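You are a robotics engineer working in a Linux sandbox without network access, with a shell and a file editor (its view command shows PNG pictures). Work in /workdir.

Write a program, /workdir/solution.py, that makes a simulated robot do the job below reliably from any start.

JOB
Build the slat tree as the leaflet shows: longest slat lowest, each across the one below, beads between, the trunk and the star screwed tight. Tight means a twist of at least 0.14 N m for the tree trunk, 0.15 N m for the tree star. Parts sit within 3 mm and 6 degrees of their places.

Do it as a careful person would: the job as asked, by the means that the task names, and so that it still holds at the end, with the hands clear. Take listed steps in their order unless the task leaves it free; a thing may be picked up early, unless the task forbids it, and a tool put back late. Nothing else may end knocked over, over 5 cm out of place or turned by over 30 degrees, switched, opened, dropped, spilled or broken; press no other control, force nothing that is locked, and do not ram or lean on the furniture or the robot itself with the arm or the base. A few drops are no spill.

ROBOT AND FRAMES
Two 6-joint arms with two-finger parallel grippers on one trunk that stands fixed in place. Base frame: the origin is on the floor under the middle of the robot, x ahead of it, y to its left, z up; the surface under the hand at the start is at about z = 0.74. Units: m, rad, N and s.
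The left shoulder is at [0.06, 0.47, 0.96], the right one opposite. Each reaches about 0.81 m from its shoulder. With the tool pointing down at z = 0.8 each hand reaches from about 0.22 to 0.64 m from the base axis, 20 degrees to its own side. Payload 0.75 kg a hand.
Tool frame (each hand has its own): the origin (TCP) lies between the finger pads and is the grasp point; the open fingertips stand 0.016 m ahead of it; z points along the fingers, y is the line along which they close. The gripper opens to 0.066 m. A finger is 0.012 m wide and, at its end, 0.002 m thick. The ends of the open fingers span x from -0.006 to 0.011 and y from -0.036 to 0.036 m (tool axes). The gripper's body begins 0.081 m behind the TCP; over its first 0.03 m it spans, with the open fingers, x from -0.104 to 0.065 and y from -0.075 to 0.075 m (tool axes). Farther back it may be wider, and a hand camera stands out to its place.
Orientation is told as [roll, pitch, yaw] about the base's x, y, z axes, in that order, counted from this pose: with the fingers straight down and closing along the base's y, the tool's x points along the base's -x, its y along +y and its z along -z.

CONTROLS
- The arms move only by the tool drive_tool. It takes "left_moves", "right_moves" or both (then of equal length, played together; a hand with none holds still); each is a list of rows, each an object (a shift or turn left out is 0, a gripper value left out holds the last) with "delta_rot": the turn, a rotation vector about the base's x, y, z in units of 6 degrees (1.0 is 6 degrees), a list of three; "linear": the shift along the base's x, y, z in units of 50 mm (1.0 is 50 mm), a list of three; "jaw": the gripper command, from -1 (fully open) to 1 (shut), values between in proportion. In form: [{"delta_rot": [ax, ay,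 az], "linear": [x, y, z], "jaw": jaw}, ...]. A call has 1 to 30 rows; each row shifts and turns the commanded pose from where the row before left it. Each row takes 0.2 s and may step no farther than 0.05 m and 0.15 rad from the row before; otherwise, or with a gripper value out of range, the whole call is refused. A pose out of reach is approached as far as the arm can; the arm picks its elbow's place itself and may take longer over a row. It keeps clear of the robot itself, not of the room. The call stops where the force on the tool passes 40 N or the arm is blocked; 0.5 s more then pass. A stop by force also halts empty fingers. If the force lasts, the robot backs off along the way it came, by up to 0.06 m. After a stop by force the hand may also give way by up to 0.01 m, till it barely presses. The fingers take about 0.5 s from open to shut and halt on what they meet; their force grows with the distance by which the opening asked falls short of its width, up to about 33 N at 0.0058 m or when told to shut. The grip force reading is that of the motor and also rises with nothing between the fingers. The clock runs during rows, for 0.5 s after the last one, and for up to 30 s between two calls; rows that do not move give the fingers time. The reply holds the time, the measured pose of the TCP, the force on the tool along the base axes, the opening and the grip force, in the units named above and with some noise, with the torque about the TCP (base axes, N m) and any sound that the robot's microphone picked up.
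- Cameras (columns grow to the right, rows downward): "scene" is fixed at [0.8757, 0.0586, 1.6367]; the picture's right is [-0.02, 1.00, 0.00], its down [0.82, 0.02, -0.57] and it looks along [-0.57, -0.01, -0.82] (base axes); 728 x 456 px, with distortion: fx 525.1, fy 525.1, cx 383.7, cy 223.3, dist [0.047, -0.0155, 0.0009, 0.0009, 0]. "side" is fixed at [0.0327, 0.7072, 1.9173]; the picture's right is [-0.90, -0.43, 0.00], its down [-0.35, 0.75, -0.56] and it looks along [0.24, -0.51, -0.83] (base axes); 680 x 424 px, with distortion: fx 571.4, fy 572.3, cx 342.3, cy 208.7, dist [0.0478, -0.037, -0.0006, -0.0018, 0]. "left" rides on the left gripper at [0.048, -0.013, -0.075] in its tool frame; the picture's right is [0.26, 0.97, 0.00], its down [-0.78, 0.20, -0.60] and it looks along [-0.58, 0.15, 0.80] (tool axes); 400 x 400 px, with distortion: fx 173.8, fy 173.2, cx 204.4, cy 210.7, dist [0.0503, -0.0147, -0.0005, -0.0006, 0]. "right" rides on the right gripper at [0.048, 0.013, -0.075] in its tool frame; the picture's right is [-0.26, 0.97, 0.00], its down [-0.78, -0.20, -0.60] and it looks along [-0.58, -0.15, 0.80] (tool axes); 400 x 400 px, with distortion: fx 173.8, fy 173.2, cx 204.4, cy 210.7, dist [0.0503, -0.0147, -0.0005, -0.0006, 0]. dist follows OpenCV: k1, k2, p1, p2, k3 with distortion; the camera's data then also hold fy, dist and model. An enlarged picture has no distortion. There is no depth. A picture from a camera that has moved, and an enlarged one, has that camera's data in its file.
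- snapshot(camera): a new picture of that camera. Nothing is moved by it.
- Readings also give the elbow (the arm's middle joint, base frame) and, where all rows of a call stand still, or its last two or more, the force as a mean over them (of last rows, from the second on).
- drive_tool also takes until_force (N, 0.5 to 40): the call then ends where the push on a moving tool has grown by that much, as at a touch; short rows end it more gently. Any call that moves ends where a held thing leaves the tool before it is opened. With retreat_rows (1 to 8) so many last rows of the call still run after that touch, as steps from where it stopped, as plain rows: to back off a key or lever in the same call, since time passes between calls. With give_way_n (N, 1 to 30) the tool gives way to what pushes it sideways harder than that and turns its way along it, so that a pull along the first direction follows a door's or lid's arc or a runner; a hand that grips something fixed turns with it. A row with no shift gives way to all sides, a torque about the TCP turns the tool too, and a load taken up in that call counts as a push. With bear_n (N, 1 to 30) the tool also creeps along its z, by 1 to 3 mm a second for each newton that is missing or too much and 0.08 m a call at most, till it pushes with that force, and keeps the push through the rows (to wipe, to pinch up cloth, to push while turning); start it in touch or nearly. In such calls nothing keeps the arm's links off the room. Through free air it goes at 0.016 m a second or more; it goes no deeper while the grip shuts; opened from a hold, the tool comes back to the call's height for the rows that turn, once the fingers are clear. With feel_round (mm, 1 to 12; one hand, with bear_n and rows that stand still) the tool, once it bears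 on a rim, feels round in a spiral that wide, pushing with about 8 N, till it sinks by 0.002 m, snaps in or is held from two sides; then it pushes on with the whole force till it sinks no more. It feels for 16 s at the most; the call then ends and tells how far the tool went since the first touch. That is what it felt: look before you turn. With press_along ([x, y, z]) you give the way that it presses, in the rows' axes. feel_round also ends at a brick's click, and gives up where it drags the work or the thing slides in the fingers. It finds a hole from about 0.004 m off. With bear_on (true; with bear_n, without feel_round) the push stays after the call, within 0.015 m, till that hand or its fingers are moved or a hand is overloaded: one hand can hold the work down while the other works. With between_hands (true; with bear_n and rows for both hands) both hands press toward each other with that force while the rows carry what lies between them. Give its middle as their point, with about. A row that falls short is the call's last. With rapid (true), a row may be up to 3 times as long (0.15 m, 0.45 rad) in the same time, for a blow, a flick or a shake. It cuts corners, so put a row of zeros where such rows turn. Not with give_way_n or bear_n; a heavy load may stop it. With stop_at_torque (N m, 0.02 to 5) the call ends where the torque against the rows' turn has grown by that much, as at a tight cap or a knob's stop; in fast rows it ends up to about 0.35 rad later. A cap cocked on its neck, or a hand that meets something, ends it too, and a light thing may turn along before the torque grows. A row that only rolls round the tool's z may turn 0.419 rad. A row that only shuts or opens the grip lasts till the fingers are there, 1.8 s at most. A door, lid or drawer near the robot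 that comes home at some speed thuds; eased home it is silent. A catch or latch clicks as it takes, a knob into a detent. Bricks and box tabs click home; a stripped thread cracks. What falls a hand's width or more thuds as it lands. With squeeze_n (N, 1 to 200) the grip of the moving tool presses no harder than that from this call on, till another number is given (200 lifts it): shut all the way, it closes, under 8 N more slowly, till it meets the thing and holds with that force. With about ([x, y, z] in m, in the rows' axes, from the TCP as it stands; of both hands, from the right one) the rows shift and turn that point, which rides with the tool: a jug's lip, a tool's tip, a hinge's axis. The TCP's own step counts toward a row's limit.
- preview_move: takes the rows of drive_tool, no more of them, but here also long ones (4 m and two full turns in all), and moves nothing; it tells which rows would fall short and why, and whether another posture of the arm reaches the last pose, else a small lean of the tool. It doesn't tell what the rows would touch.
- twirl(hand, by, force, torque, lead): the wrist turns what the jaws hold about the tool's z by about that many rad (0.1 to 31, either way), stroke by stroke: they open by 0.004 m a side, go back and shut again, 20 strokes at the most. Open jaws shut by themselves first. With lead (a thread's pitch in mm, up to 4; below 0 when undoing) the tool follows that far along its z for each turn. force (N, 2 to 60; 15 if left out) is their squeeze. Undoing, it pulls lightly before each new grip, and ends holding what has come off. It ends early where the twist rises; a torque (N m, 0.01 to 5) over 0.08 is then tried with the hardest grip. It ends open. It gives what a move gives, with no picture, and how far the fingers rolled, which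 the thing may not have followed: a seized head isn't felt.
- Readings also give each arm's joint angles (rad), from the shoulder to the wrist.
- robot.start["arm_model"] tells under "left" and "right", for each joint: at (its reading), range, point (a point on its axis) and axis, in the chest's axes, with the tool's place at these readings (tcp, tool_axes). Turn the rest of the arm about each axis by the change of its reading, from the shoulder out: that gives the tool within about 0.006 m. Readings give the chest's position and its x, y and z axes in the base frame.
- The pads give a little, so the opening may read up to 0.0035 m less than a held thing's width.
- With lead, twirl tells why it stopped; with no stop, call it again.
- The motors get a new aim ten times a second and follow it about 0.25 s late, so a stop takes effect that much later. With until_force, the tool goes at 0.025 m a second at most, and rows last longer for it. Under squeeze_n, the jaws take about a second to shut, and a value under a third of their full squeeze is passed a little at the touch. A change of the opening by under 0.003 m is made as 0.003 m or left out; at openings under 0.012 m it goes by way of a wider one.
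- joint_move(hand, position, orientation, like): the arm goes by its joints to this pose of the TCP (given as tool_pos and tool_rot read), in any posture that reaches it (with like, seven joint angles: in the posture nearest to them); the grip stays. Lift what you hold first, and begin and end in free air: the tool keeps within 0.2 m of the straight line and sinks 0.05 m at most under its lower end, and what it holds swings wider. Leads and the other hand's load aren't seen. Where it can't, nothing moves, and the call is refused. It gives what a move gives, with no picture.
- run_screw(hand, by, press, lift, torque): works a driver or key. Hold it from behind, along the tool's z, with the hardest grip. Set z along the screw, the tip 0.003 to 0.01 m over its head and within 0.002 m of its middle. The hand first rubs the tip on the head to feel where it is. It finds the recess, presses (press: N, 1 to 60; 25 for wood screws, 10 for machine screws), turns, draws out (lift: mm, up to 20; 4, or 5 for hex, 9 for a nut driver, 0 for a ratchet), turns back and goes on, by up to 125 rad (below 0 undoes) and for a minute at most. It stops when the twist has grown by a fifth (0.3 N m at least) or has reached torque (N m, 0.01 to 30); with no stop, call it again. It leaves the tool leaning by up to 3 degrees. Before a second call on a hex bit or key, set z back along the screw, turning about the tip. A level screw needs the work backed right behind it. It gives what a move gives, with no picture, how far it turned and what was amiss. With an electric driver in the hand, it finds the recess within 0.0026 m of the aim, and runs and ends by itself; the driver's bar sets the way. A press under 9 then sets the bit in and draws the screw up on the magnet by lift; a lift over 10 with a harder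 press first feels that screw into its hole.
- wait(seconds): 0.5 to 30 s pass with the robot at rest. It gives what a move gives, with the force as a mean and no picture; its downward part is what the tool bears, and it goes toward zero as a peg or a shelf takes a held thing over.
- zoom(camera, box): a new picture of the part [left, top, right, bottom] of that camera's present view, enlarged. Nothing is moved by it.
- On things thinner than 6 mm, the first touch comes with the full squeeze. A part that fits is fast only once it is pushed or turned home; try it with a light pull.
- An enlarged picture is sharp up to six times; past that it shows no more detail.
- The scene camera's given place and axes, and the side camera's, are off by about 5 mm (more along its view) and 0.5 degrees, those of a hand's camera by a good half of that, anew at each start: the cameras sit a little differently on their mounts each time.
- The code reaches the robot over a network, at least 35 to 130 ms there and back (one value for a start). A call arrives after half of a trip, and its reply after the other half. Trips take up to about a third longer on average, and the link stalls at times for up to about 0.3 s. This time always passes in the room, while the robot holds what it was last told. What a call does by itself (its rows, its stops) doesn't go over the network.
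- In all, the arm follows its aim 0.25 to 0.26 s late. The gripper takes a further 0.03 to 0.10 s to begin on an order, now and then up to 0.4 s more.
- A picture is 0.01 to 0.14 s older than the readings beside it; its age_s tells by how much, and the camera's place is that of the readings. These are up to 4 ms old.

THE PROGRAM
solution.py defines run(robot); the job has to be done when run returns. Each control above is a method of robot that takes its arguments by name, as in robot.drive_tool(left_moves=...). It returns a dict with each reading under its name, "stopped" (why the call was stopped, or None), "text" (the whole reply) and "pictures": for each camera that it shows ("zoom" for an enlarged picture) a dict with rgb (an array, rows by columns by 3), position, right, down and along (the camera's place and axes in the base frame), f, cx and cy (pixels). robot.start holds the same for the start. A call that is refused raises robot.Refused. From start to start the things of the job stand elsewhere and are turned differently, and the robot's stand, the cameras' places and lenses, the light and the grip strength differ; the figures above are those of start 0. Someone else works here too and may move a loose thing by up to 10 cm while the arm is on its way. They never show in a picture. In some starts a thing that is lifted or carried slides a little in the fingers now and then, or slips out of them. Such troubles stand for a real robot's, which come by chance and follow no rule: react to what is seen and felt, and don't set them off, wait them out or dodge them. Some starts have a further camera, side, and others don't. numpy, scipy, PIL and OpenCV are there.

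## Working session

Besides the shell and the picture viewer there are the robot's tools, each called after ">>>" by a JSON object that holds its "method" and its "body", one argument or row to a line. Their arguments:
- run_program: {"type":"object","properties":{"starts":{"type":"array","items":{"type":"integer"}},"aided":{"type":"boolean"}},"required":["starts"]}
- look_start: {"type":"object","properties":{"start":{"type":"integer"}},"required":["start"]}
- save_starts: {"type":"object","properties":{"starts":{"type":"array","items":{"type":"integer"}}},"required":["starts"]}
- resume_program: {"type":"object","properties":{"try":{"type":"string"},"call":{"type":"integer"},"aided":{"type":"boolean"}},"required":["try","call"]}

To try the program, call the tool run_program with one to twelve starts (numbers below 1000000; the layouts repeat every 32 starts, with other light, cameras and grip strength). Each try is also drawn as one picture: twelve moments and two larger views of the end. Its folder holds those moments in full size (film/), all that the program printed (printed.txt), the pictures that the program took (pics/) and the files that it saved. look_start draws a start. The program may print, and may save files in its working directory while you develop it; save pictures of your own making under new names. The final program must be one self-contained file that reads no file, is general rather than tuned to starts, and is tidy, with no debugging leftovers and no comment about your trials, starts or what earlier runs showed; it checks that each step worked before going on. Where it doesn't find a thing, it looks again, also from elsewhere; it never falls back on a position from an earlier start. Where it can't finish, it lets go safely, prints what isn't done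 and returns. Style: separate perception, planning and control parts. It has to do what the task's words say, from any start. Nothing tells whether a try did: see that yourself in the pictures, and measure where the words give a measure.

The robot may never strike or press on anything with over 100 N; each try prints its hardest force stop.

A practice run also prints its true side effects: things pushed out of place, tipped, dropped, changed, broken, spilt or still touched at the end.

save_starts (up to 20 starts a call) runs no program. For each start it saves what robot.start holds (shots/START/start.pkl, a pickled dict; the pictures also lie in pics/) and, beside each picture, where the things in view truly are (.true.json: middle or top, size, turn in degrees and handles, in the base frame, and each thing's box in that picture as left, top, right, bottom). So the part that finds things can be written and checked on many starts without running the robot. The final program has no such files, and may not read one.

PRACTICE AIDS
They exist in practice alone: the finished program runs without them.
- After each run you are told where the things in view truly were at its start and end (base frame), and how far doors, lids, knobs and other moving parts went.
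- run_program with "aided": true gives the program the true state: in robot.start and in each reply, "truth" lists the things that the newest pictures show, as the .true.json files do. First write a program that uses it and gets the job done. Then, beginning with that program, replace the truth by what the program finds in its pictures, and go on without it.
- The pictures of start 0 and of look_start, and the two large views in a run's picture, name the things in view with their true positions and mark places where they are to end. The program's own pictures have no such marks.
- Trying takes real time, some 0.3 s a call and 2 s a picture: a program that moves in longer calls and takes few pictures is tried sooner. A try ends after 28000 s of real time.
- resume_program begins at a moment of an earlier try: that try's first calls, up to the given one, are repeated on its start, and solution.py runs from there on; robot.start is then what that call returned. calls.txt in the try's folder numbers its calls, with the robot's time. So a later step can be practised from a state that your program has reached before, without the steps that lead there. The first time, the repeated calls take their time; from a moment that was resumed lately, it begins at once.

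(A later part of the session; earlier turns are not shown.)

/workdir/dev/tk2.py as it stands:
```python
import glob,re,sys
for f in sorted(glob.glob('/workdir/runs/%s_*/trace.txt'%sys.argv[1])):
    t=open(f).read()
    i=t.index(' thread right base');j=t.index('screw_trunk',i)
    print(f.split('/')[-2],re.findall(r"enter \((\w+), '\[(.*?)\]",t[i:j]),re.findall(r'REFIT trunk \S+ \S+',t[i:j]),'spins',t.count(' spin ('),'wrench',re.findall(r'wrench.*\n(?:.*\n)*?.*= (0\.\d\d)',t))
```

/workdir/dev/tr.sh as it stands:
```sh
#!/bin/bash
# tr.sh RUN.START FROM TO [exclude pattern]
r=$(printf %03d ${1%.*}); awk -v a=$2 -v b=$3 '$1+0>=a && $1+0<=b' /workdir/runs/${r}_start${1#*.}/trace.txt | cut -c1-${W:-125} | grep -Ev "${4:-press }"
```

>>> {"method": "run_program", "body": {
  "starts": [299,300,301,302,303,304,305,306,307,308,309,310],
  "aided": true
}}

```text
start 299: the program ran to its end; ended at 1350 s after 887 calls; force stops 0; side effects: none; picture: runs/055_start299/film.png
truly, at the start (base frame, m): cast stone base middle [0.392, -0.035, 0.758], turned -121.0 degrees; tree slat middle [0.416, 0.15, 0.745], turned -89.0 degrees; barrel bead middle [0.393, -0.131, 0.747], turned 177.0 degrees; tree slat middle [0.588, 0.188, 0.745], turned -100.0 degrees; barrel bead middle [0.393, -0.183, 0.747], turned -165.0 degrees; tree slat middle [0.268, 0.096, 0.745], turned -89.0 degrees; barrel bead middle [0.297, -0.269, 0.747], turned -176.0 degrees; tree slat middle [0.522, 0.104, 0.745], turned -88.0 degrees; barrel bead middle [0.344, -0.2, 0.747], turned -3.0 degrees; tree slat middle [0.355, 0.096, 0.745], turned -80.0 degrees; barrel bead middle [0.36, -0.32, 0.747], turned 41.0 degrees; tree slat middle [0.47, 0.12, 0.745], turned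 -75.0 degrees; tree trunk middle [0.513, -0.197, 0.838], turned 170.0 degrees; tree star middle [0.5, -0.276, 0.781], turned -100.0 degrees; trunk holder middle [0.507, -0.237, 0.748], turned -100.0 degrees; ring quarter middle [0.326, -0.485, 0.749], turned -92.0 degrees
truly, at the end (base frame, m): cast stone base middle [0.332, -0.043, 0.758], turned -131.0 degrees; tree slat middle [0.332, -0.044, 0.805], turned 141.0 degrees; barrel bead middle [0.332, -0.044, 0.818], turned 171.0 degrees; tree slat middle [0.332, -0.043, 0.831], turned -131.0 degrees; barrel bead middle [0.331, -0.043, 0.844], turned -163.0 degrees; tree slat middle [0.331, -0.043, 0.856], turned -40.0 degrees; barrel bead middle [0.331, -0.043, 0.895], turned -173.0 degrees; tree slat middle [0.331, -0.043, 0.882], turned -129.0 degrees; barrel bead middle [0.332, -0.043, 0.869], turned 4.0 degrees; tree slat middle [0.332, -0.043, 0.908], turned -41.0 degrees; barrel bead middle [0.332, -0.043, 0.921], turned 76.0 degrees; tree slat middle [0.332, -0.043, 0.934], turned -129.0 degrees; tree trunk middle [0.332, -0.043, 0.858], turned -171.0 degrees; tree star middle [0.332, -0.043, 0.973], turned -23.0 degrees; ring quarter middle [0.326, -0.485, 0.749], turned -92.0 degrees; trunk holder middle [0.507, -0.236, 0.748], turned -99.0 degrees
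To thread slat 4: the slat is not where it was
The tree is built.
calls 887 sim 1348 real 2081 cpu 156 MB 206

start 300: the program ran to its end; ended at 1350 s after 852 calls; force stops 0; side effects: none; picture: runs/055_start300/film.png
truly, at the start (base frame, m): cast stone base middle [0.401, 0.001, 0.758], turned 18.0 degrees; tree slat middle [0.469, 0.202, 0.745], turned -86.0 degrees; barrel bead middle [0.401, -0.154, 0.747], turned -156.0 degrees; tree slat middle [0.636, 0.201, 0.745], turned -86.0 degrees; barrel bead middle [0.442, -0.113, 0.747], turned -179.0 degrees; tree slat middle [0.316, 0.177, 0.745], turned -86.0 degrees; barrel bead middle [0.515, -0.087, 0.747], turned 180.0 degrees; tree slat middle [0.572, 0.206, 0.745], turned -87.0 degrees; barrel bead middle [0.48, -0.165, 0.747], turned 169.0 degrees; tree slat middle [0.367, 0.141, 0.745], turned -95.0 degrees; barrel bead middle [0.351, -0.16, 0.747], turned -52.0 degrees; tree slat middle [0.522, 0.216, 0.745], turned -88.0 degrees; tree trunk middle [0.555, -0.165, 0.838], turned -146.0 degrees; tree star middle [0.599, -0.231, 0.781], turned -56.0 degrees; trunk holder middle [0.577, -0.198, 0.748], turned -56.0 degrees; ring quarter middle [0.376, -0.435, 0.749], turned -92.0 degrees
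truly, at the end (base frame, m): cast stone base middle [0.339, -0.045, 0.758], turned 6.0 degrees; tree slat middle [0.34, -0.045, 0.805], turned 141.0 degrees; barrel bead middle [0.339, -0.045, 0.869], turned -146.0 degrees; tree slat middle [0.339, -0.045, 0.831], turned -128.0 degrees; barrel bead middle [0.34, -0.045, 0.844], turned -148.0 degrees; tree slat middle [0.339, -0.045, 0.857], turned 141.0 degrees; barrel bead middle [0.339, -0.045, 0.895], turned -174.0 degrees; tree slat middle [0.339, -0.045, 0.882], turned -128.0 degrees; barrel bead middle [0.339, -0.045, 0.921], turned -171.0 degrees; tree slat middle [0.339, -0.045, 0.908], turned 140.0 degrees; barrel bead middle [0.34, -0.045, 0.818], turned -83.0 degrees; tree slat middle [0.339, -0.045, 0.934], turned -129.0 degrees; tree trunk middle [0.339, -0.045, 0.858], turned -134.0 degrees; tree star middle [0.339, -0.045, 0.973], turned -10.0 degrees; ring quarter middle [0.376, -0.435, 0.749], turned -92.0 degrees
The tree is built.
calls 852 sim 1347 real 2006 cpu 138 MB 197

start 301: the program ran to its end; ended at 1705 s after 1095 calls; force stops 0; side effects: none; picture: runs/055_start301/film.png
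truly, at the start (base frame, m): cast stone base middle [0.474, 0.051, 0.758], turned -71.0 degrees; tree slat middle [0.42, 0.272, 0.745], turned -83.0 degrees; barrel bead middle [0.283, -0.042, 0.747], turned -137.0 degrees; tree slat middle [0.603, 0.198, 0.745], turned -92.0 degrees; barrel bead middle [0.484, -0.083, 0.747], turned -163.0 degrees; tree slat middle [0.288, 0.151, 0.745], turned -76.0 degrees; barrel bead middle [0.432, -0.078, 0.747], turned -142.0 degrees; tree slat middle [0.536, 0.266, 0.745], turned -71.0 degrees; barrel bead middle [0.395, -0.168, 0.747], turned -150.0 degrees; tree slat middle [0.356, 0.204, 0.745], turned -99.0 degrees; barrel bead middle [0.324, -0.27, 0.747], turned 170.0 degrees; tree slat middle [0.473, 0.25, 0.745], turned -94.0 degrees; tree trunk middle [0.553, -0.073, 0.838], turned 177.0 degrees; tree star middle [0.549, -0.153, 0.781], turned -93.0 degrees; trunk holder middle [0.551, -0.113, 0.748], turned -93.0 degrees; ring quarter middle [0.326, -0.385, 0.749], turned -92.0 degrees
truly, at the end (base frame, m): cast stone base middle [0.326, -0.032, 0.758], turned -120.0 degrees; tree slat middle [0.327, -0.031, 0.805], turned 119.0 degrees; barrel bead middle [0.326, -0.031, 0.869], turned 72.0 degrees; tree slat middle [0.327, -0.032, 0.831], turned -152.0 degrees; barrel bead middle [0.327, -0.031, 0.921], turned 123.0 degrees; tree slat middle [0.327, -0.031, 0.857], turned 119.0 degrees; barrel bead middle [0.327, -0.031, 0.895], turned 174.0 degrees; tree slat middle [0.326, -0.031, 0.882], turned -151.0 degrees; barrel bead middle [0.327, -0.031, 0.818], turned -152.0 degrees; tree slat middle [0.327, -0.031, 0.908], turned 119.0 degrees; barrel bead middle [0.326, -0.031, 0.844], turned 114.0 degrees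; tree slat middle [0.327, -0.031, 0.934], turned 32.0 degrees; tree trunk middle [0.326, -0.032, 0.858], turned -149.0 degrees; tree star middle [0.326, -0.032, 0.973], turned -45.0 degrees; ring quarter middle [0.326, -0.385, 0.749], turned -92.0 degrees; ring quarter middle [0.431, -0.385, 0.749], turned -88.0 degrees
To put the trunk on the base: the base is not where it was
To thread bead 2: the right hand was stopped: stopped in row 6 (right hand): the held thing left the tool; the commanded pose is now the measured one
The tree is built.
calls 1095 sim 1696 real 2528 cpu 192 MB 210

start 302: the program ran to its end; ended at 1458 s after 885 calls; force stops 0; side effects: none; picture: runs/055_start302/film.png
truly, at the start (base frame, m): cast stone base middle [0.429, -0.038, 0.758], turned 8.0 degrees; tree slat middle [0.373, 0.153, 0.745], turned -89.0 degrees; barrel bead middle [0.277, -0.132, 0.747], turned 165.0 degrees; tree slat middle [0.537, 0.184, 0.745], turned -97.0 degrees; barrel bead middle [0.385, -0.243, 0.747], turned -161.0 degrees; tree slat middle [0.237, 0.094, 0.745], turned -99.0 degrees; barrel bead middle [0.317, -0.289, 0.747], turned -178.0 degrees; tree slat middle [0.47, 0.154, 0.745], turned -89.0 degrees; barrel bead middle [0.382, -0.199, 0.747], turned 170.0 degrees; tree slat middle [0.315, 0.093, 0.745], turned -103.0 degrees; barrel bead middle [0.333, -0.377, 0.747], turned -158.0 degrees; tree slat middle [0.424, 0.102, 0.745], turned -92.0 degrees; tree trunk middle [0.455, -0.242, 0.838], turned 176.0 degrees; tree star middle [0.449, -0.322, 0.781], turned -94.0 degrees; trunk holder middle [0.452, -0.282, 0.748], turned -94.0 degrees; ring quarter middle [0.381, -0.485, 0.749], turned -88.0 degrees
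truly, at the end (base frame, m): cast stone base middle [0.341, -0.047, 0.758], turned 13.0 degrees; tree slat middle [0.341, -0.047, 0.805], turned 142.0 degrees; barrel bead middle [0.342, -0.047, 0.818], turned 134.0 degrees; tree slat middle [0.341, -0.047, 0.831], turned -127.0 degrees; barrel bead middle [0.342, -0.047, 0.869], turned -152.0 degrees; tree slat middle [0.341, -0.047, 0.856], turned 142.0 degrees; barrel bead middle [0.341, -0.047, 0.895], turned 179.0 degrees; tree slat middle [0.342, -0.047, 0.882], turned -129.0 degrees; barrel bead middle [0.342, -0.047, 0.844], turned 165.0 degrees; tree slat middle [0.341, -0.047, 0.908], turned -37.0 degrees; barrel bead middle [0.341, -0.047, 0.921], turned -130.0 degrees; tree slat middle [0.341, -0.047, 0.934], turned -126.0 degrees; tree trunk middle [0.341, -0.047, 0.858], turned -23.0 degrees; tree star middle [0.341, -0.047, 0.973], turned -10.0 degrees; ring quarter middle [0.276, -0.485, 0.749], turned -92.0 degrees; trunk holder middle [0.452, -0.282, 0.748], turned -94.0 degrees
The tree is built.
calls 885 sim 1454 real 2079 cpu 166 MB 196

start 303: the program ran to its end; ended at 1794 s after 1064 calls; force stops 0; side effects: none; picture: runs/055_start303/film.png
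truly, at the start (base frame, m): cast stone base middle [0.59, 0.116, 0.758], turned 90.0 degrees; tree slat middle [0.465, 0.294, 0.745], turned -86.0 degrees; barrel bead middle [0.355, -0.02, 0.747], turned 145.0 degrees; tree slat middle [0.651, 0.287, 0.745], turned -104.0 degrees; barrel bead middle [0.602, -0.004, 0.747], turned -173.0 degrees; tree slat middle [0.346, 0.342, 0.745], turned -104.0 degrees; barrel bead middle [0.438, -0.055, 0.747], turned -172.0 degrees; tree slat middle [0.579, 0.316, 0.745], turned -105.0 degrees; barrel bead middle [0.366, -0.141, 0.747], turned 157.0 degrees; tree slat middle [0.408, 0.19, 0.745], turned -100.0 degrees; barrel bead middle [0.449, -0.207, 0.747], turned -137.0 degrees; tree slat middle [0.517, 0.278, 0.745], turned -90.0 degrees; tree trunk middle [0.54, -0.126, 0.838], turned 176.0 degrees; tree star middle [0.535, -0.206, 0.781], turned -94.0 degrees; trunk holder middle [0.537, -0.166, 0.748], turned -94.0 degrees; ring quarter middle [0.376, -0.335, 0.749], turned -92.0 degrees
truly, at the end (base frame, m): cast stone base middle [0.354, -0.058, 0.758], turned 52.0 degrees; tree slat middle [0.355, -0.059, 0.805], turned 145.0 degrees; barrel bead middle [0.354, -0.059, 0.895], turned 149.0 degrees; tree slat middle [0.354, -0.059, 0.831], turned -125.0 degrees; barrel bead middle [0.354, -0.059, 0.844], turned 166.0 degrees; tree slat middle [0.354, -0.059, 0.856], turned 146.0 degrees; barrel bead middle [0.354, -0.059, 0.869], turned -113.0 degrees; tree slat middle [0.354, -0.059, 0.882], turned -124.0 degrees; barrel bead middle [0.354, -0.059, 0.921], turned 136.0 degrees; tree slat middle [0.354, -0.059, 0.908], turned 145.0 degrees; barrel bead middle [0.354, -0.059, 0.818], turned -119.0 degrees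; tree slat middle [0.355, -0.058, 0.934], turned -126.0 degrees; tree trunk middle [0.354, -0.058, 0.858], turned -170.0 degrees; tree star middle [0.354, -0.058, 0.973], turned -21.0 degrees; ring quarter middle [0.376, -0.335, 0.749], turned -92.0 degrees; ring quarter middle [0.481, -0.336, 0.749], turned -88.0 degrees
To thread slat 3: the slat is not where it was
The tree is built.
calls 1064 sim 1792 real 2643 cpu 170 MB 204

start 304: the program ran to its end; ended at 1492 s after 932 calls; force stops 0; side effects: none; picture: runs/055_start304/film.png
truly, at the start (base frame, m): cast stone base middle [0.477, 0.081, 0.758], turned 84.0 degrees; tree slat middle [0.421, 0.245, 0.745], turned -94.0 degrees; barrel bead middle [0.372, -0.046, 0.747], turned -90.0 degrees; tree slat middle [0.576, 0.252, 0.745], turned -86.0 degrees; barrel bead middle [0.414, -0.048, 0.747], turned -37.0 degrees; tree slat middle [0.303, 0.253, 0.745], turned 91.0 degrees; barrel bead middle [0.321, -0.131, 0.747], turned 171.0 degrees; tree slat middle [0.52, 0.297, 0.745], turned -85.0 degrees; barrel bead middle [0.362, -0.142, 0.747], turned 167.0 degrees; tree slat middle [0.364, 0.262, 0.745], turned -77.0 degrees; barrel bead middle [0.429, -0.28, 0.747], turned 160.0 degrees; tree slat middle [0.495, 0.188, 0.745], turned -79.0 degrees; tree trunk middle [0.528, -0.069, 0.838], turned 157.0 degrees; tree star middle [0.497, -0.143, 0.781], turned -113.0 degrees; trunk holder middle [0.513, -0.106, 0.748], turned -113.0 degrees; ring quarter middle [0.326, -0.385, 0.749], turned -92.0 degrees
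truly, at the end (base frame, m): cast stone base middle [0.325, -0.031, 0.758], turned 66.0 degrees; tree slat middle [0.324, -0.031, 0.805], turned 144.0 degrees; barrel bead middle [0.325, -0.031, 0.895], turned -56.0 degrees; tree slat middle [0.325, -0.031, 0.831], turned -127.0 degrees; barrel bead middle [0.325, -0.031, 0.921], turned -10.0 degrees; tree slat middle [0.325, -0.031, 0.857], turned -37.0 degrees; barrel bead middle [0.325, -0.031, 0.818], turned -164.0 degrees; tree slat middle [0.325, -0.031, 0.882], turned 52.0 degrees; barrel bead middle [0.325, -0.031, 0.844], turned -177.0 degrees; tree slat middle [0.325, -0.031, 0.908], turned 142.0 degrees; barrel bead middle [0.325, -0.031, 0.869], turned -176.0 degrees; tree slat middle [0.325, -0.031, 0.934], turned -127.0 degrees; tree trunk middle [0.325, -0.031, 0.858], turned 176.0 degrees; tree star middle [0.325, -0.031, 0.973], turned -50.0 degrees; ring quarter middle [0.326, -0.385, 0.749], turned -92.0 degrees; ring quarter middle [0.431, -0.385, 0.749], turned -88.0 degrees
The tree is built.
calls 932 sim 1488 real 2153 cpu 164 MB 195

start 305: the program ran to its end; ended at 1505 s after 943 calls; force stops 0; side effects: none; picture: runs/055_start305/film.png
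truly, at the start (base frame, m): cast stone base middle [0.456, -0.017, 0.758], turned 115.0 degrees; tree slat middle [0.364, 0.211, 0.745], turned -87.0 degrees; barrel bead middle [0.249, -0.023, 0.747], turned 170.0 degrees; tree slat middle [0.551, 0.158, 0.745], turned -82.0 degrees; barrel bead middle [0.251, -0.112, 0.747], turned -175.0 degrees; tree slat middle [0.247, 0.161, 0.745], turned -105.0 degrees; barrel bead middle [0.291, -0.164, 0.747], turned 160.0 degrees; tree slat middle [0.472, 0.194, 0.745], turned -87.0 degrees; barrel bead middle [0.29, -0.243, 0.747], turned 162.0 degrees; tree slat middle [0.312, 0.174, 0.745], turned -84.0 degrees; barrel bead middle [0.343, -0.184, 0.747], turned -166.0 degrees; tree slat middle [0.421, 0.205, 0.745], turned -88.0 degrees; tree trunk middle [0.449, -0.193, 0.838], turned -168.0 degrees; tree star middle [0.465, -0.272, 0.781], turned -78.0 degrees; trunk holder middle [0.457, -0.232, 0.748], turned -78.0 degrees
truly, at the end (base frame, m): cast stone base middle [0.337, -0.04, 0.758], turned 129.0 degrees; tree slat middle [0.337, -0.04, 0.805], turned 144.0 degrees; barrel bead middle [0.337, -0.039, 0.895], turned -156.0 degrees; tree slat middle [0.337, -0.039, 0.831], turned -129.0 degrees; barrel bead middle [0.337, -0.039, 0.921], turned -165.0 degrees; tree slat middle [0.337, -0.039, 0.857], turned -37.0 degrees; barrel bead middle [0.337, -0.04, 0.818], turned -147.0 degrees; tree slat middle [0.337, -0.039, 0.882], turned 52.0 degrees; barrel bead middle [0.337, -0.039, 0.869], turned 139.0 degrees; tree slat middle [0.337, -0.039, 0.908], turned 141.0 degrees; barrel bead middle [0.337, -0.039, 0.844], turned -159.0 degrees; tree slat middle [0.337, -0.039, 0.934], turned 52.0 degrees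; tree trunk middle [0.337, -0.04, 0.858], turned 0.0 degrees; tree star middle [0.337, -0.04, 0.973], turned -22.0 degrees; ring quarter middle [0.276, -0.435, 0.749], turned -92.0 degrees; ring quarter middle [0.381, -0.435, 0.749], turned -88.0 degrees
The tree is built.
calls 943 sim 1501 real 2206 cpu 183 MB 208

start 306: the program ran to its end; ended at 1513 s after 960 calls; force stops 0; side effects: none; picture: runs/055_start306/film.png
truly, at the start (base frame, m): cast stone base middle [0.388, 0.093, 0.758], turned -126.0 degrees; tree slat middle [0.361, 0.311, 0.745], turned -93.0 degrees; barrel bead middle [0.249, 0.027, 0.747], turned -145.0 degrees; tree slat middle [0.548, 0.197, 0.745], turned -108.0 degrees; barrel bead middle [0.353, -0.104, 0.747], turned -160.0 degrees; tree slat middle [0.24, 0.316, 0.745], turned -89.0 degrees; barrel bead middle [0.235, -0.09, 0.747], turned -58.0 degrees; tree slat middle [0.483, 0.317, 0.745], turned -91.0 degrees; barrel bead middle [0.474, -0.199, 0.747], turned 139.0 degrees; tree slat middle [0.286, 0.325, 0.745], turned -89.0 degrees; barrel bead middle [0.217, -0.157, 0.747], turned -149.0 degrees; tree slat middle [0.43, 0.285, 0.745], turned -112.0 degrees; tree trunk middle [0.497, -0.034, 0.838], turned -160.0 degrees; tree star middle [0.525, -0.109, 0.781], turned -70.0 degrees; trunk holder middle [0.511, -0.071, 0.748], turned -70.0 degrees; ring quarter middle [0.381, -0.335, 0.749], turned -88.0 degrees
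truly, at the end (base frame, m): cast stone base middle [0.314, -0.043, 0.758], turned -145.0 degrees; tree slat middle [0.314, -0.043, 0.805], turned 138.0 degrees; barrel bead middle [0.314, -0.043, 0.895], turned 30.0 degrees; tree slat middle [0.314, -0.043, 0.831], turned -132.0 degrees; barrel bead middle [0.314, -0.043, 0.869], turned -162.0 degrees; tree slat middle [0.314, -0.043, 0.857], turned 137.0 degrees; barrel bead middle [0.314, -0.043, 0.921], turned -18.0 degrees; tree slat middle [0.314, -0.043, 0.882], turned 47.0 degrees; barrel bead middle [0.314, -0.043, 0.844], turned -166.0 degrees; tree slat middle [0.314, -0.043, 0.908], turned 136.0 degrees; barrel bead middle [0.314, -0.043, 0.818], turned -157.0 degrees; tree slat middle [0.314, -0.043, 0.934], turned 49.0 degrees; tree trunk middle [0.314, -0.043, 0.858], turned -144.0 degrees; tree star middle [0.314, -0.043, 0.973], turned 161.0 degrees; ring quarter middle [0.276, -0.335, 0.749], turned -92.0 degrees; ring quarter middle [0.381, -0.335, 0.749], turned -88.0 degrees
To thread slat 3: the left hand was stopped: stopped in row 1 (left hand): the held thing left the tool; the commanded pose is now the measured one
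The tree is built.
calls 960 sim 1510 real 2157 cpu 155 MB 212

start 307: the program ran to its end; ended at 1470 s after 931 calls; force stops 0; side effects: none; picture: runs/055_start307/film.png
truly, at the start (base frame, m): cast stone base middle [0.357, -0.018, 0.758], turned -49.0 degrees; tree slat middle [0.366, 0.179, 0.745], turned -94.0 degrees; barrel bead middle [0.221, -0.077, 0.747], turned -161.0 degrees; tree slat middle [0.549, 0.13, 0.745], turned -88.0 degrees; barrel bead middle [0.288, -0.121, 0.747], turned 62.0 degrees; tree slat middle [0.255, 0.235, 0.745], turned -97.0 degrees; barrel bead middle [0.322, -0.233, 0.747], turned 144.0 degrees; tree slat middle [0.48, 0.17, 0.745], turned -93.0 degrees; barrel bead middle [0.433, -0.152, 0.747], turned -178.0 degrees; tree slat middle [0.314, 0.193, 0.745], turned -97.0 degrees; barrel bead middle [0.392, -0.242, 0.747], turned -155.0 degrees; tree slat middle [0.43, 0.188, 0.745], turned -89.0 degrees; tree trunk middle [0.54, -0.215, 0.838], turned 161.0 degrees; tree star middle [0.514, -0.291, 0.781], turned -109.0 degrees; trunk holder middle [0.527, -0.253, 0.748], turned -109.0 degrees; ring quarter middle [0.276, -0.435, 0.749], turned -92.0 degrees
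truly, at the end (base frame, m): cast stone base middle [0.332, -0.04, 0.758], turned -64.0 degrees; tree slat middle [0.332, -0.04, 0.805], turned 132.0 degrees; barrel bead middle [0.332, -0.04, 0.921], turned -117.0 degrees; tree slat middle [0.332, -0.041, 0.831], turned -140.0 degrees; barrel bead middle [0.332, -0.04, 0.895], turned 60.0 degrees; tree slat middle [0.332, -0.04, 0.856], turned -50.0 degrees; barrel bead middle [0.332, -0.04, 0.844], turned 137.0 degrees; tree slat middle [0.332, -0.041, 0.882], turned -140.0 degrees; barrel bead middle [0.332, -0.04, 0.818], turned -112.0 degrees; tree slat middle [0.332, -0.041, 0.908], turned 129.0 degrees; barrel bead middle [0.332, -0.041, 0.869], turned -166.0 degrees; tree slat middle [0.332, -0.04, 0.934], turned 42.0 degrees; tree trunk middle [0.332, -0.04, 0.858], turned 177.0 degrees; tree star middle [0.332, -0.04, 0.973], turned -39.0 degrees; ring quarter middle [0.381, -0.435, 0.749], turned -88.0 degrees; ring quarter middle [0.276, -0.435, 0.749], turned -92.0 degrees
The tree is built.
calls 931 sim 1467 real 2160 cpu 148 MB 196

start 308: the program ran to its end; ended at 1431 s after 909 calls; force stops 0; side effects: none; picture: runs/055_start308/film.png
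truly, at the start (base frame, m): cast stone base middle [0.478, -0.031, 0.758], turned 12.0 degrees; tree slat middle [0.411, 0.172, 0.745], turned -93.0 degrees; barrel bead middle [0.28, -0.087, 0.747], turned 143.0 degrees; tree slat middle [0.58, 0.183, 0.745], turned -92.0 degrees; barrel bead middle [0.426, -0.169, 0.747], turned -179.0 degrees; tree slat middle [0.288, 0.132, 0.745], turned -70.0 degrees; barrel bead middle [0.382, -0.095, 0.747], turned -142.0 degrees; tree slat middle [0.507, 0.225, 0.745], turned -87.0 degrees; barrel bead middle [0.298, -0.161, 0.747], turned -164.0 degrees; tree slat middle [0.359, 0.129, 0.745], turned -85.0 degrees; barrel bead middle [0.316, -0.311, 0.747], turned -89.0 degrees; tree slat middle [0.46, 0.215, 0.745], turned 84.0 degrees; tree trunk middle [0.499, -0.169, 0.838], turned -154.0 degrees; tree star middle [0.534, -0.241, 0.781], turned -64.0 degrees; trunk holder middle [0.517, -0.205, 0.748], turned -64.0 degrees; ring quarter middle [0.326, -0.435, 0.749], turned -92.0 degrees
truly, at the end (base frame, m): cast stone base middle [0.333, -0.043, 0.758], turned 24.0 degrees; tree slat middle [0.333, -0.042, 0.805], turned 140.0 degrees; barrel bead middle [0.333, -0.043, 0.921], turned 82.0 degrees; tree slat middle [0.333, -0.043, 0.831], turned -131.0 degrees; barrel bead middle [0.333, -0.042, 0.844], turned -176.0 degrees; tree slat middle [0.333, -0.042, 0.857], turned 140.0 degrees; barrel bead middle [0.333, -0.042, 0.895], turned -60.0 degrees; tree slat middle [0.333, -0.042, 0.882], turned 50.0 degrees; barrel bead middle [0.333, -0.042, 0.818], turned 178.0 degrees; tree slat middle [0.333, -0.042, 0.908], turned -40.0 degrees; barrel bead middle [0.333, -0.042, 0.869], turned -48.0 degrees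; tree slat middle [0.333, -0.042, 0.934], turned -130.0 degrees; tree trunk middle [0.333, -0.043, 0.858], turned -131.0 degrees; tree star middle [0.333, -0.043, 0.973], turned -29.0 degrees; ring quarter middle [0.326, -0.435, 0.749], turned -92.0 degrees
The tree is built.
calls 909 sim 1428 real 2077 cpu 158 MB 192

start 309: the program ran to its end; ended at 1528 s after 963 calls; force stops 0; side effects: none; picture: runs/055_start309/film.png
truly, at the start (base frame, m): cast stone base middle [0.417, -0.035, 0.758], turned 29.0 degrees; tree slat middle [0.358, 0.198, 0.745], turned -89.0 degrees; barrel bead middle [0.325, -0.047, 0.747], turned 171.0 degrees; tree slat middle [0.532, 0.142, 0.745], turned -90.0 degrees; barrel bead middle [0.406, -0.135, 0.747], turned -167.0 degrees; tree slat middle [0.255, 0.249, 0.745], turned -99.0 degrees; barrel bead middle [0.342, -0.171, 0.747], turned 155.0 degrees; tree slat middle [0.475, 0.234, 0.745], turned -80.0 degrees; barrel bead middle [0.284, -0.191, 0.747], turned -162.0 degrees; tree slat middle [0.298, 0.086, 0.745], turned -106.0 degrees; barrel bead middle [0.349, -0.271, 0.747], turned -176.0 degrees; tree slat middle [0.442, 0.083, 0.745], turned -90.0 degrees; tree trunk middle [0.442, -0.221, 0.838], turned -150.0 degrees; tree star middle [0.482, -0.291, 0.781], turned -60.0 degrees; trunk holder middle [0.462, -0.256, 0.748], turned -60.0 degrees; ring quarter middle [0.381, -0.435, 0.749], turned -88.0 degrees
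truly, at the end (base frame, m): cast stone base middle [0.34, -0.044, 0.758], turned -5.0 degrees; tree slat middle [0.34, -0.044, 0.805], turned 145.0 degrees; barrel bead middle [0.34, -0.044, 0.895], turned 164.0 degrees; tree slat middle [0.34, -0.044, 0.831], turned -126.0 degrees; barrel bead middle [0.34, -0.044, 0.921], turned -73.0 degrees; tree slat middle [0.34, -0.044, 0.856], turned -35.0 degrees; barrel bead middle [0.34, -0.044, 0.818], turned -159.0 degrees; tree slat middle [0.34, -0.044, 0.882], turned 54.0 degrees; barrel bead middle [0.34, -0.044, 0.844], turned -132.0 degrees; tree slat middle [0.34, -0.044, 0.908], turned -36.0 degrees; barrel bead middle [0.34, -0.044, 0.869], turned -148.0 degrees; tree slat middle [0.34, -0.044, 0.934], turned -125.0 degrees; tree trunk middle [0.34, -0.044, 0.858], turned 22.0 degrees; tree star middle [0.34, -0.044, 0.973], turned 157.0 degrees; ring quarter middle [0.276, -0.435, 0.749], turned -92.0 degrees; ring quarter middle [0.381, -0.435, 0.749], turned -88.0 degrees
To set the base within reach: the bead cannot be brought down as it is held
To put the trunk on the base: the trunk was out of reach
To put the trunk on the base: the trunk was out of reach
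The tree is built.
calls 963 sim 1524 real 2149 cpu 165 MB 210

start 310: the program ran to its end; ended at 1675 s after 1044 calls; force stops 0; side effects: none; picture: runs/055_start310/film.png
truly, at the start (base frame, m): cast stone base middle [0.377, 0.056, 0.758], turned 128.0 degrees; tree slat middle [0.37, 0.234, 0.745], turned -88.0 degrees; barrel bead middle [0.231, -0.026, 0.747], turned -123.0 degrees; tree slat middle [0.544, 0.235, 0.745], turned -95.0 degrees; barrel bead middle [0.284, -0.11, 0.747], turned 143.0 degrees; tree slat middle [0.236, 0.131, 0.745], turned -77.0 degrees; barrel bead middle [0.39, -0.152, 0.747], turned 169.0 degrees; tree slat middle [0.485, 0.207, 0.745], turned -77.0 degrees; barrel bead middle [0.364, -0.094, 0.747], turned 147.0 degrees; tree slat middle [0.313, 0.255, 0.745], turned -98.0 degrees; barrel bead middle [0.302, -0.218, 0.747], turned 105.0 degrees; tree slat middle [0.428, 0.291, 0.745], turned -84.0 degrees; tree trunk middle [0.517, -0.121, 0.838], turned 152.0 degrees; tree star middle [0.479, -0.192, 0.781], turned -118.0 degrees; trunk holder middle [0.498, -0.156, 0.748], turned -118.0 degrees; ring quarter middle [0.276, -0.385, 0.749], turned -92.0 degrees
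truly, at the end (base frame, m): cast stone base middle [0.32, -0.035, 0.758], turned 105.0 degrees; tree slat middle [0.32, -0.034, 0.805], turned 128.0 degrees; barrel bead middle [0.32, -0.034, 0.869], turned -67.0 degrees; tree slat middle [0.32, -0.034, 0.831], turned -143.0 degrees; barrel bead middle [0.32, -0.034, 0.895], turned 143.0 degrees; tree slat middle [0.32, -0.034, 0.857], turned 126.0 degrees; barrel bead middle [0.32, -0.034, 0.818], turned -29.0 degrees; tree slat middle [0.32, -0.034, 0.882], turned 37.0 degrees; barrel bead middle [0.32, -0.034, 0.921], turned 48.0 degrees; tree slat middle [0.32, -0.034, 0.908], turned 125.0 degrees; barrel bead middle [0.32, -0.034, 0.844], turned 103.0 degrees; tree slat middle [0.32, -0.035, 0.934], turned 37.0 degrees; tree trunk middle [0.32, -0.035, 0.858], turned 172.0 degrees; tree star middle [0.32, -0.035, 0.973], turned -20.0 degrees; ring quarter middle [0.276, -0.385, 0.749], turned -92.0 degrees; ring quarter middle [0.381, -0.385, 0.749], turned -88.0 degrees
To thread bead 1: the bead slipped out of the right hand
The tree is built.
calls 1044 sim 1671 real 2489 cpu 201 MB 206
```

```bash
cd /workdir; rm -rf runs/055_*/pics; python dev/tk2.py 055; W=330 dev/tr.sh 55.309 28 150 zzzz | grep -v 'again\| \. \|press' | head -50; ls runs/055_start309 | grep state | head -12 | tr '\n' ' '
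```

```text
055_start299 [('True', '-0.7 -0.9 -5. ')] ['REFIT trunk 6.7mm 0.2deg'] spins 5 wrench ['0.37', '0.39']
055_start300 [('True', '-0.3 -0.4 -6.9')] [] spins 8 wrench ['0.32', '0.36']
055_start301 [('True', '-0.1 -0.6 -6.5')] [] spins 6 wrench ['0.30', '0.45']
055_start302 [('True', ' 0.6 -0.  -6.3')] [] spins 7 wrench ['0.36', '0.29']
055_start303 [('True', '-0.8 -0.4 -5.3')] [] spins 10 wrench ['0.35', '0.36']
055_start304 [('True', '-0.2  0.8 -6.6')] [] spins 5 wrench ['0.25', '0.22', '0.36', '0.36']
055_start305 [('True', '-0.1  0.6 -4.2')] [] spins 5 wrench ['0.39', '0.47']
055_start306 [('True', '-0.7 -0.3 -5.4')] [] spins 6 wrench ['0.33', '0.39']
055_start307 [('True', '-0.7 -1.3 -5.4')] ['REFIT trunk 2.0mm 0.8deg'] spins 5 wrench ['0.31', '0.35']
055_start308 [('True', '-0.9  0.1 -4.8')] [] spins 5 wrench ['0.29', '0.44']
055_start309 [('True', '-0.   0.7 -4.4')] [] spins 7 wrench ['0.41', '0.37']
055_start310 [('True', ' 0.1  0.3 -7. ')] ['REFIT trunk 0.1mm 0.1deg'] spins 5 wrench ['0.34', '0.43']
  28    57   = base(3,4) slat90(3,4) slat65(3,4) slat190(3,3) slat115(3,3) bead(3,4) bead(3,4) bead(3,4) bead(3,4) bead(3,3) holder(3,4) slat140(3,3) slat165(3,4) trunk(3,4) star(3,4)
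  28    57  place_base
  29    62   pick G(right bead lean0 off0 c0.00)
  38    76    holds (True, 0.0189)
  41    78    = ('gap 18.9', 'in hand', '[0.2 0.2 0.9]', '[ 0.2 -1.2 -0. ]')
  41    78   put_aside right
  41    78    set_down right
  54   104   pick G(right bead lean0 off0 c0.00)
  63   118    holds (True, 0.0189)
  66   120    = ('gap 18.9', 'in hand', '[-2.7  0.4 -0.3]', '[ 0.1 -0.4 -0. ]')
  66   120   put_aside right
  66   120    set_down right
  68   120     SETBACK the bead cannot be brought down as it is held
  68   120  recover 1
  68   120   put_aside right
  78   137    = slat90(3,4) slat65(3,4) slat190(3,3) slat115(3,3) bead(3,4) bead(3,4) bead(3,4) bead(3,4) bead(3,3) holder(3,4) slat140(3,3) slat165(3,4) trunk(3,4) star(3,4) base(3,2)
  78   137  place_base
  79   145   pick G(left base lean35 off0 c0.31)
  91   163    holds (True, 0.007)
  95   167    = ('gap 7.0', 'in hand', '[2.2 0.1 0.8]', '[-0.2 -1.2  0.1]')
  95   167   set_down left
 109   186  set_trunk
 109   186   SETBACK the trunk was out of reach
 109   186  recover 1
 109   186   put_aside right
 113   198    inspect_top
 119   198    = slat90(3,4) slat65(3,4) slat190(3,3) slat115(3,3) bead(3,4) bead(3,4) bead(3,4) bead(3,4) bead(2,3) holder(3,4) slat140(3,3) slat165(3,4) trunk(3,4) star(3,4) base(3,2) bead(1,1)
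 119   198  set_trunk
 119   198   SETBACK the trunk was out of reach
 119   198  recover 2
 119   198   put_aside right
 119   198    set_down right
 133   229    inspect_top
 143   229    = slat90(3,4) slat65(3,4) slat190(3,3) slat115(3,3) bead(3,4) bead(3,4) bead(3,4) bead(3,4) bead(3,3) holder(3,4) slat140(3,3) slat165(3,4) trunk(3,4) star(3,4) base(3,2)
 143   229  set_trunk
 144   236   pick G(right trunk lean0 off0 c0.00)
state_0000.pkl state_0028.pkl state_0068.pkl state_0078.pkl state_0109.pkl state_0119.pkl state_0143.pkl state_0207.pkl state_0302.pkl state_0346.pkl state_0388.pkl state_0435.pkl 
```

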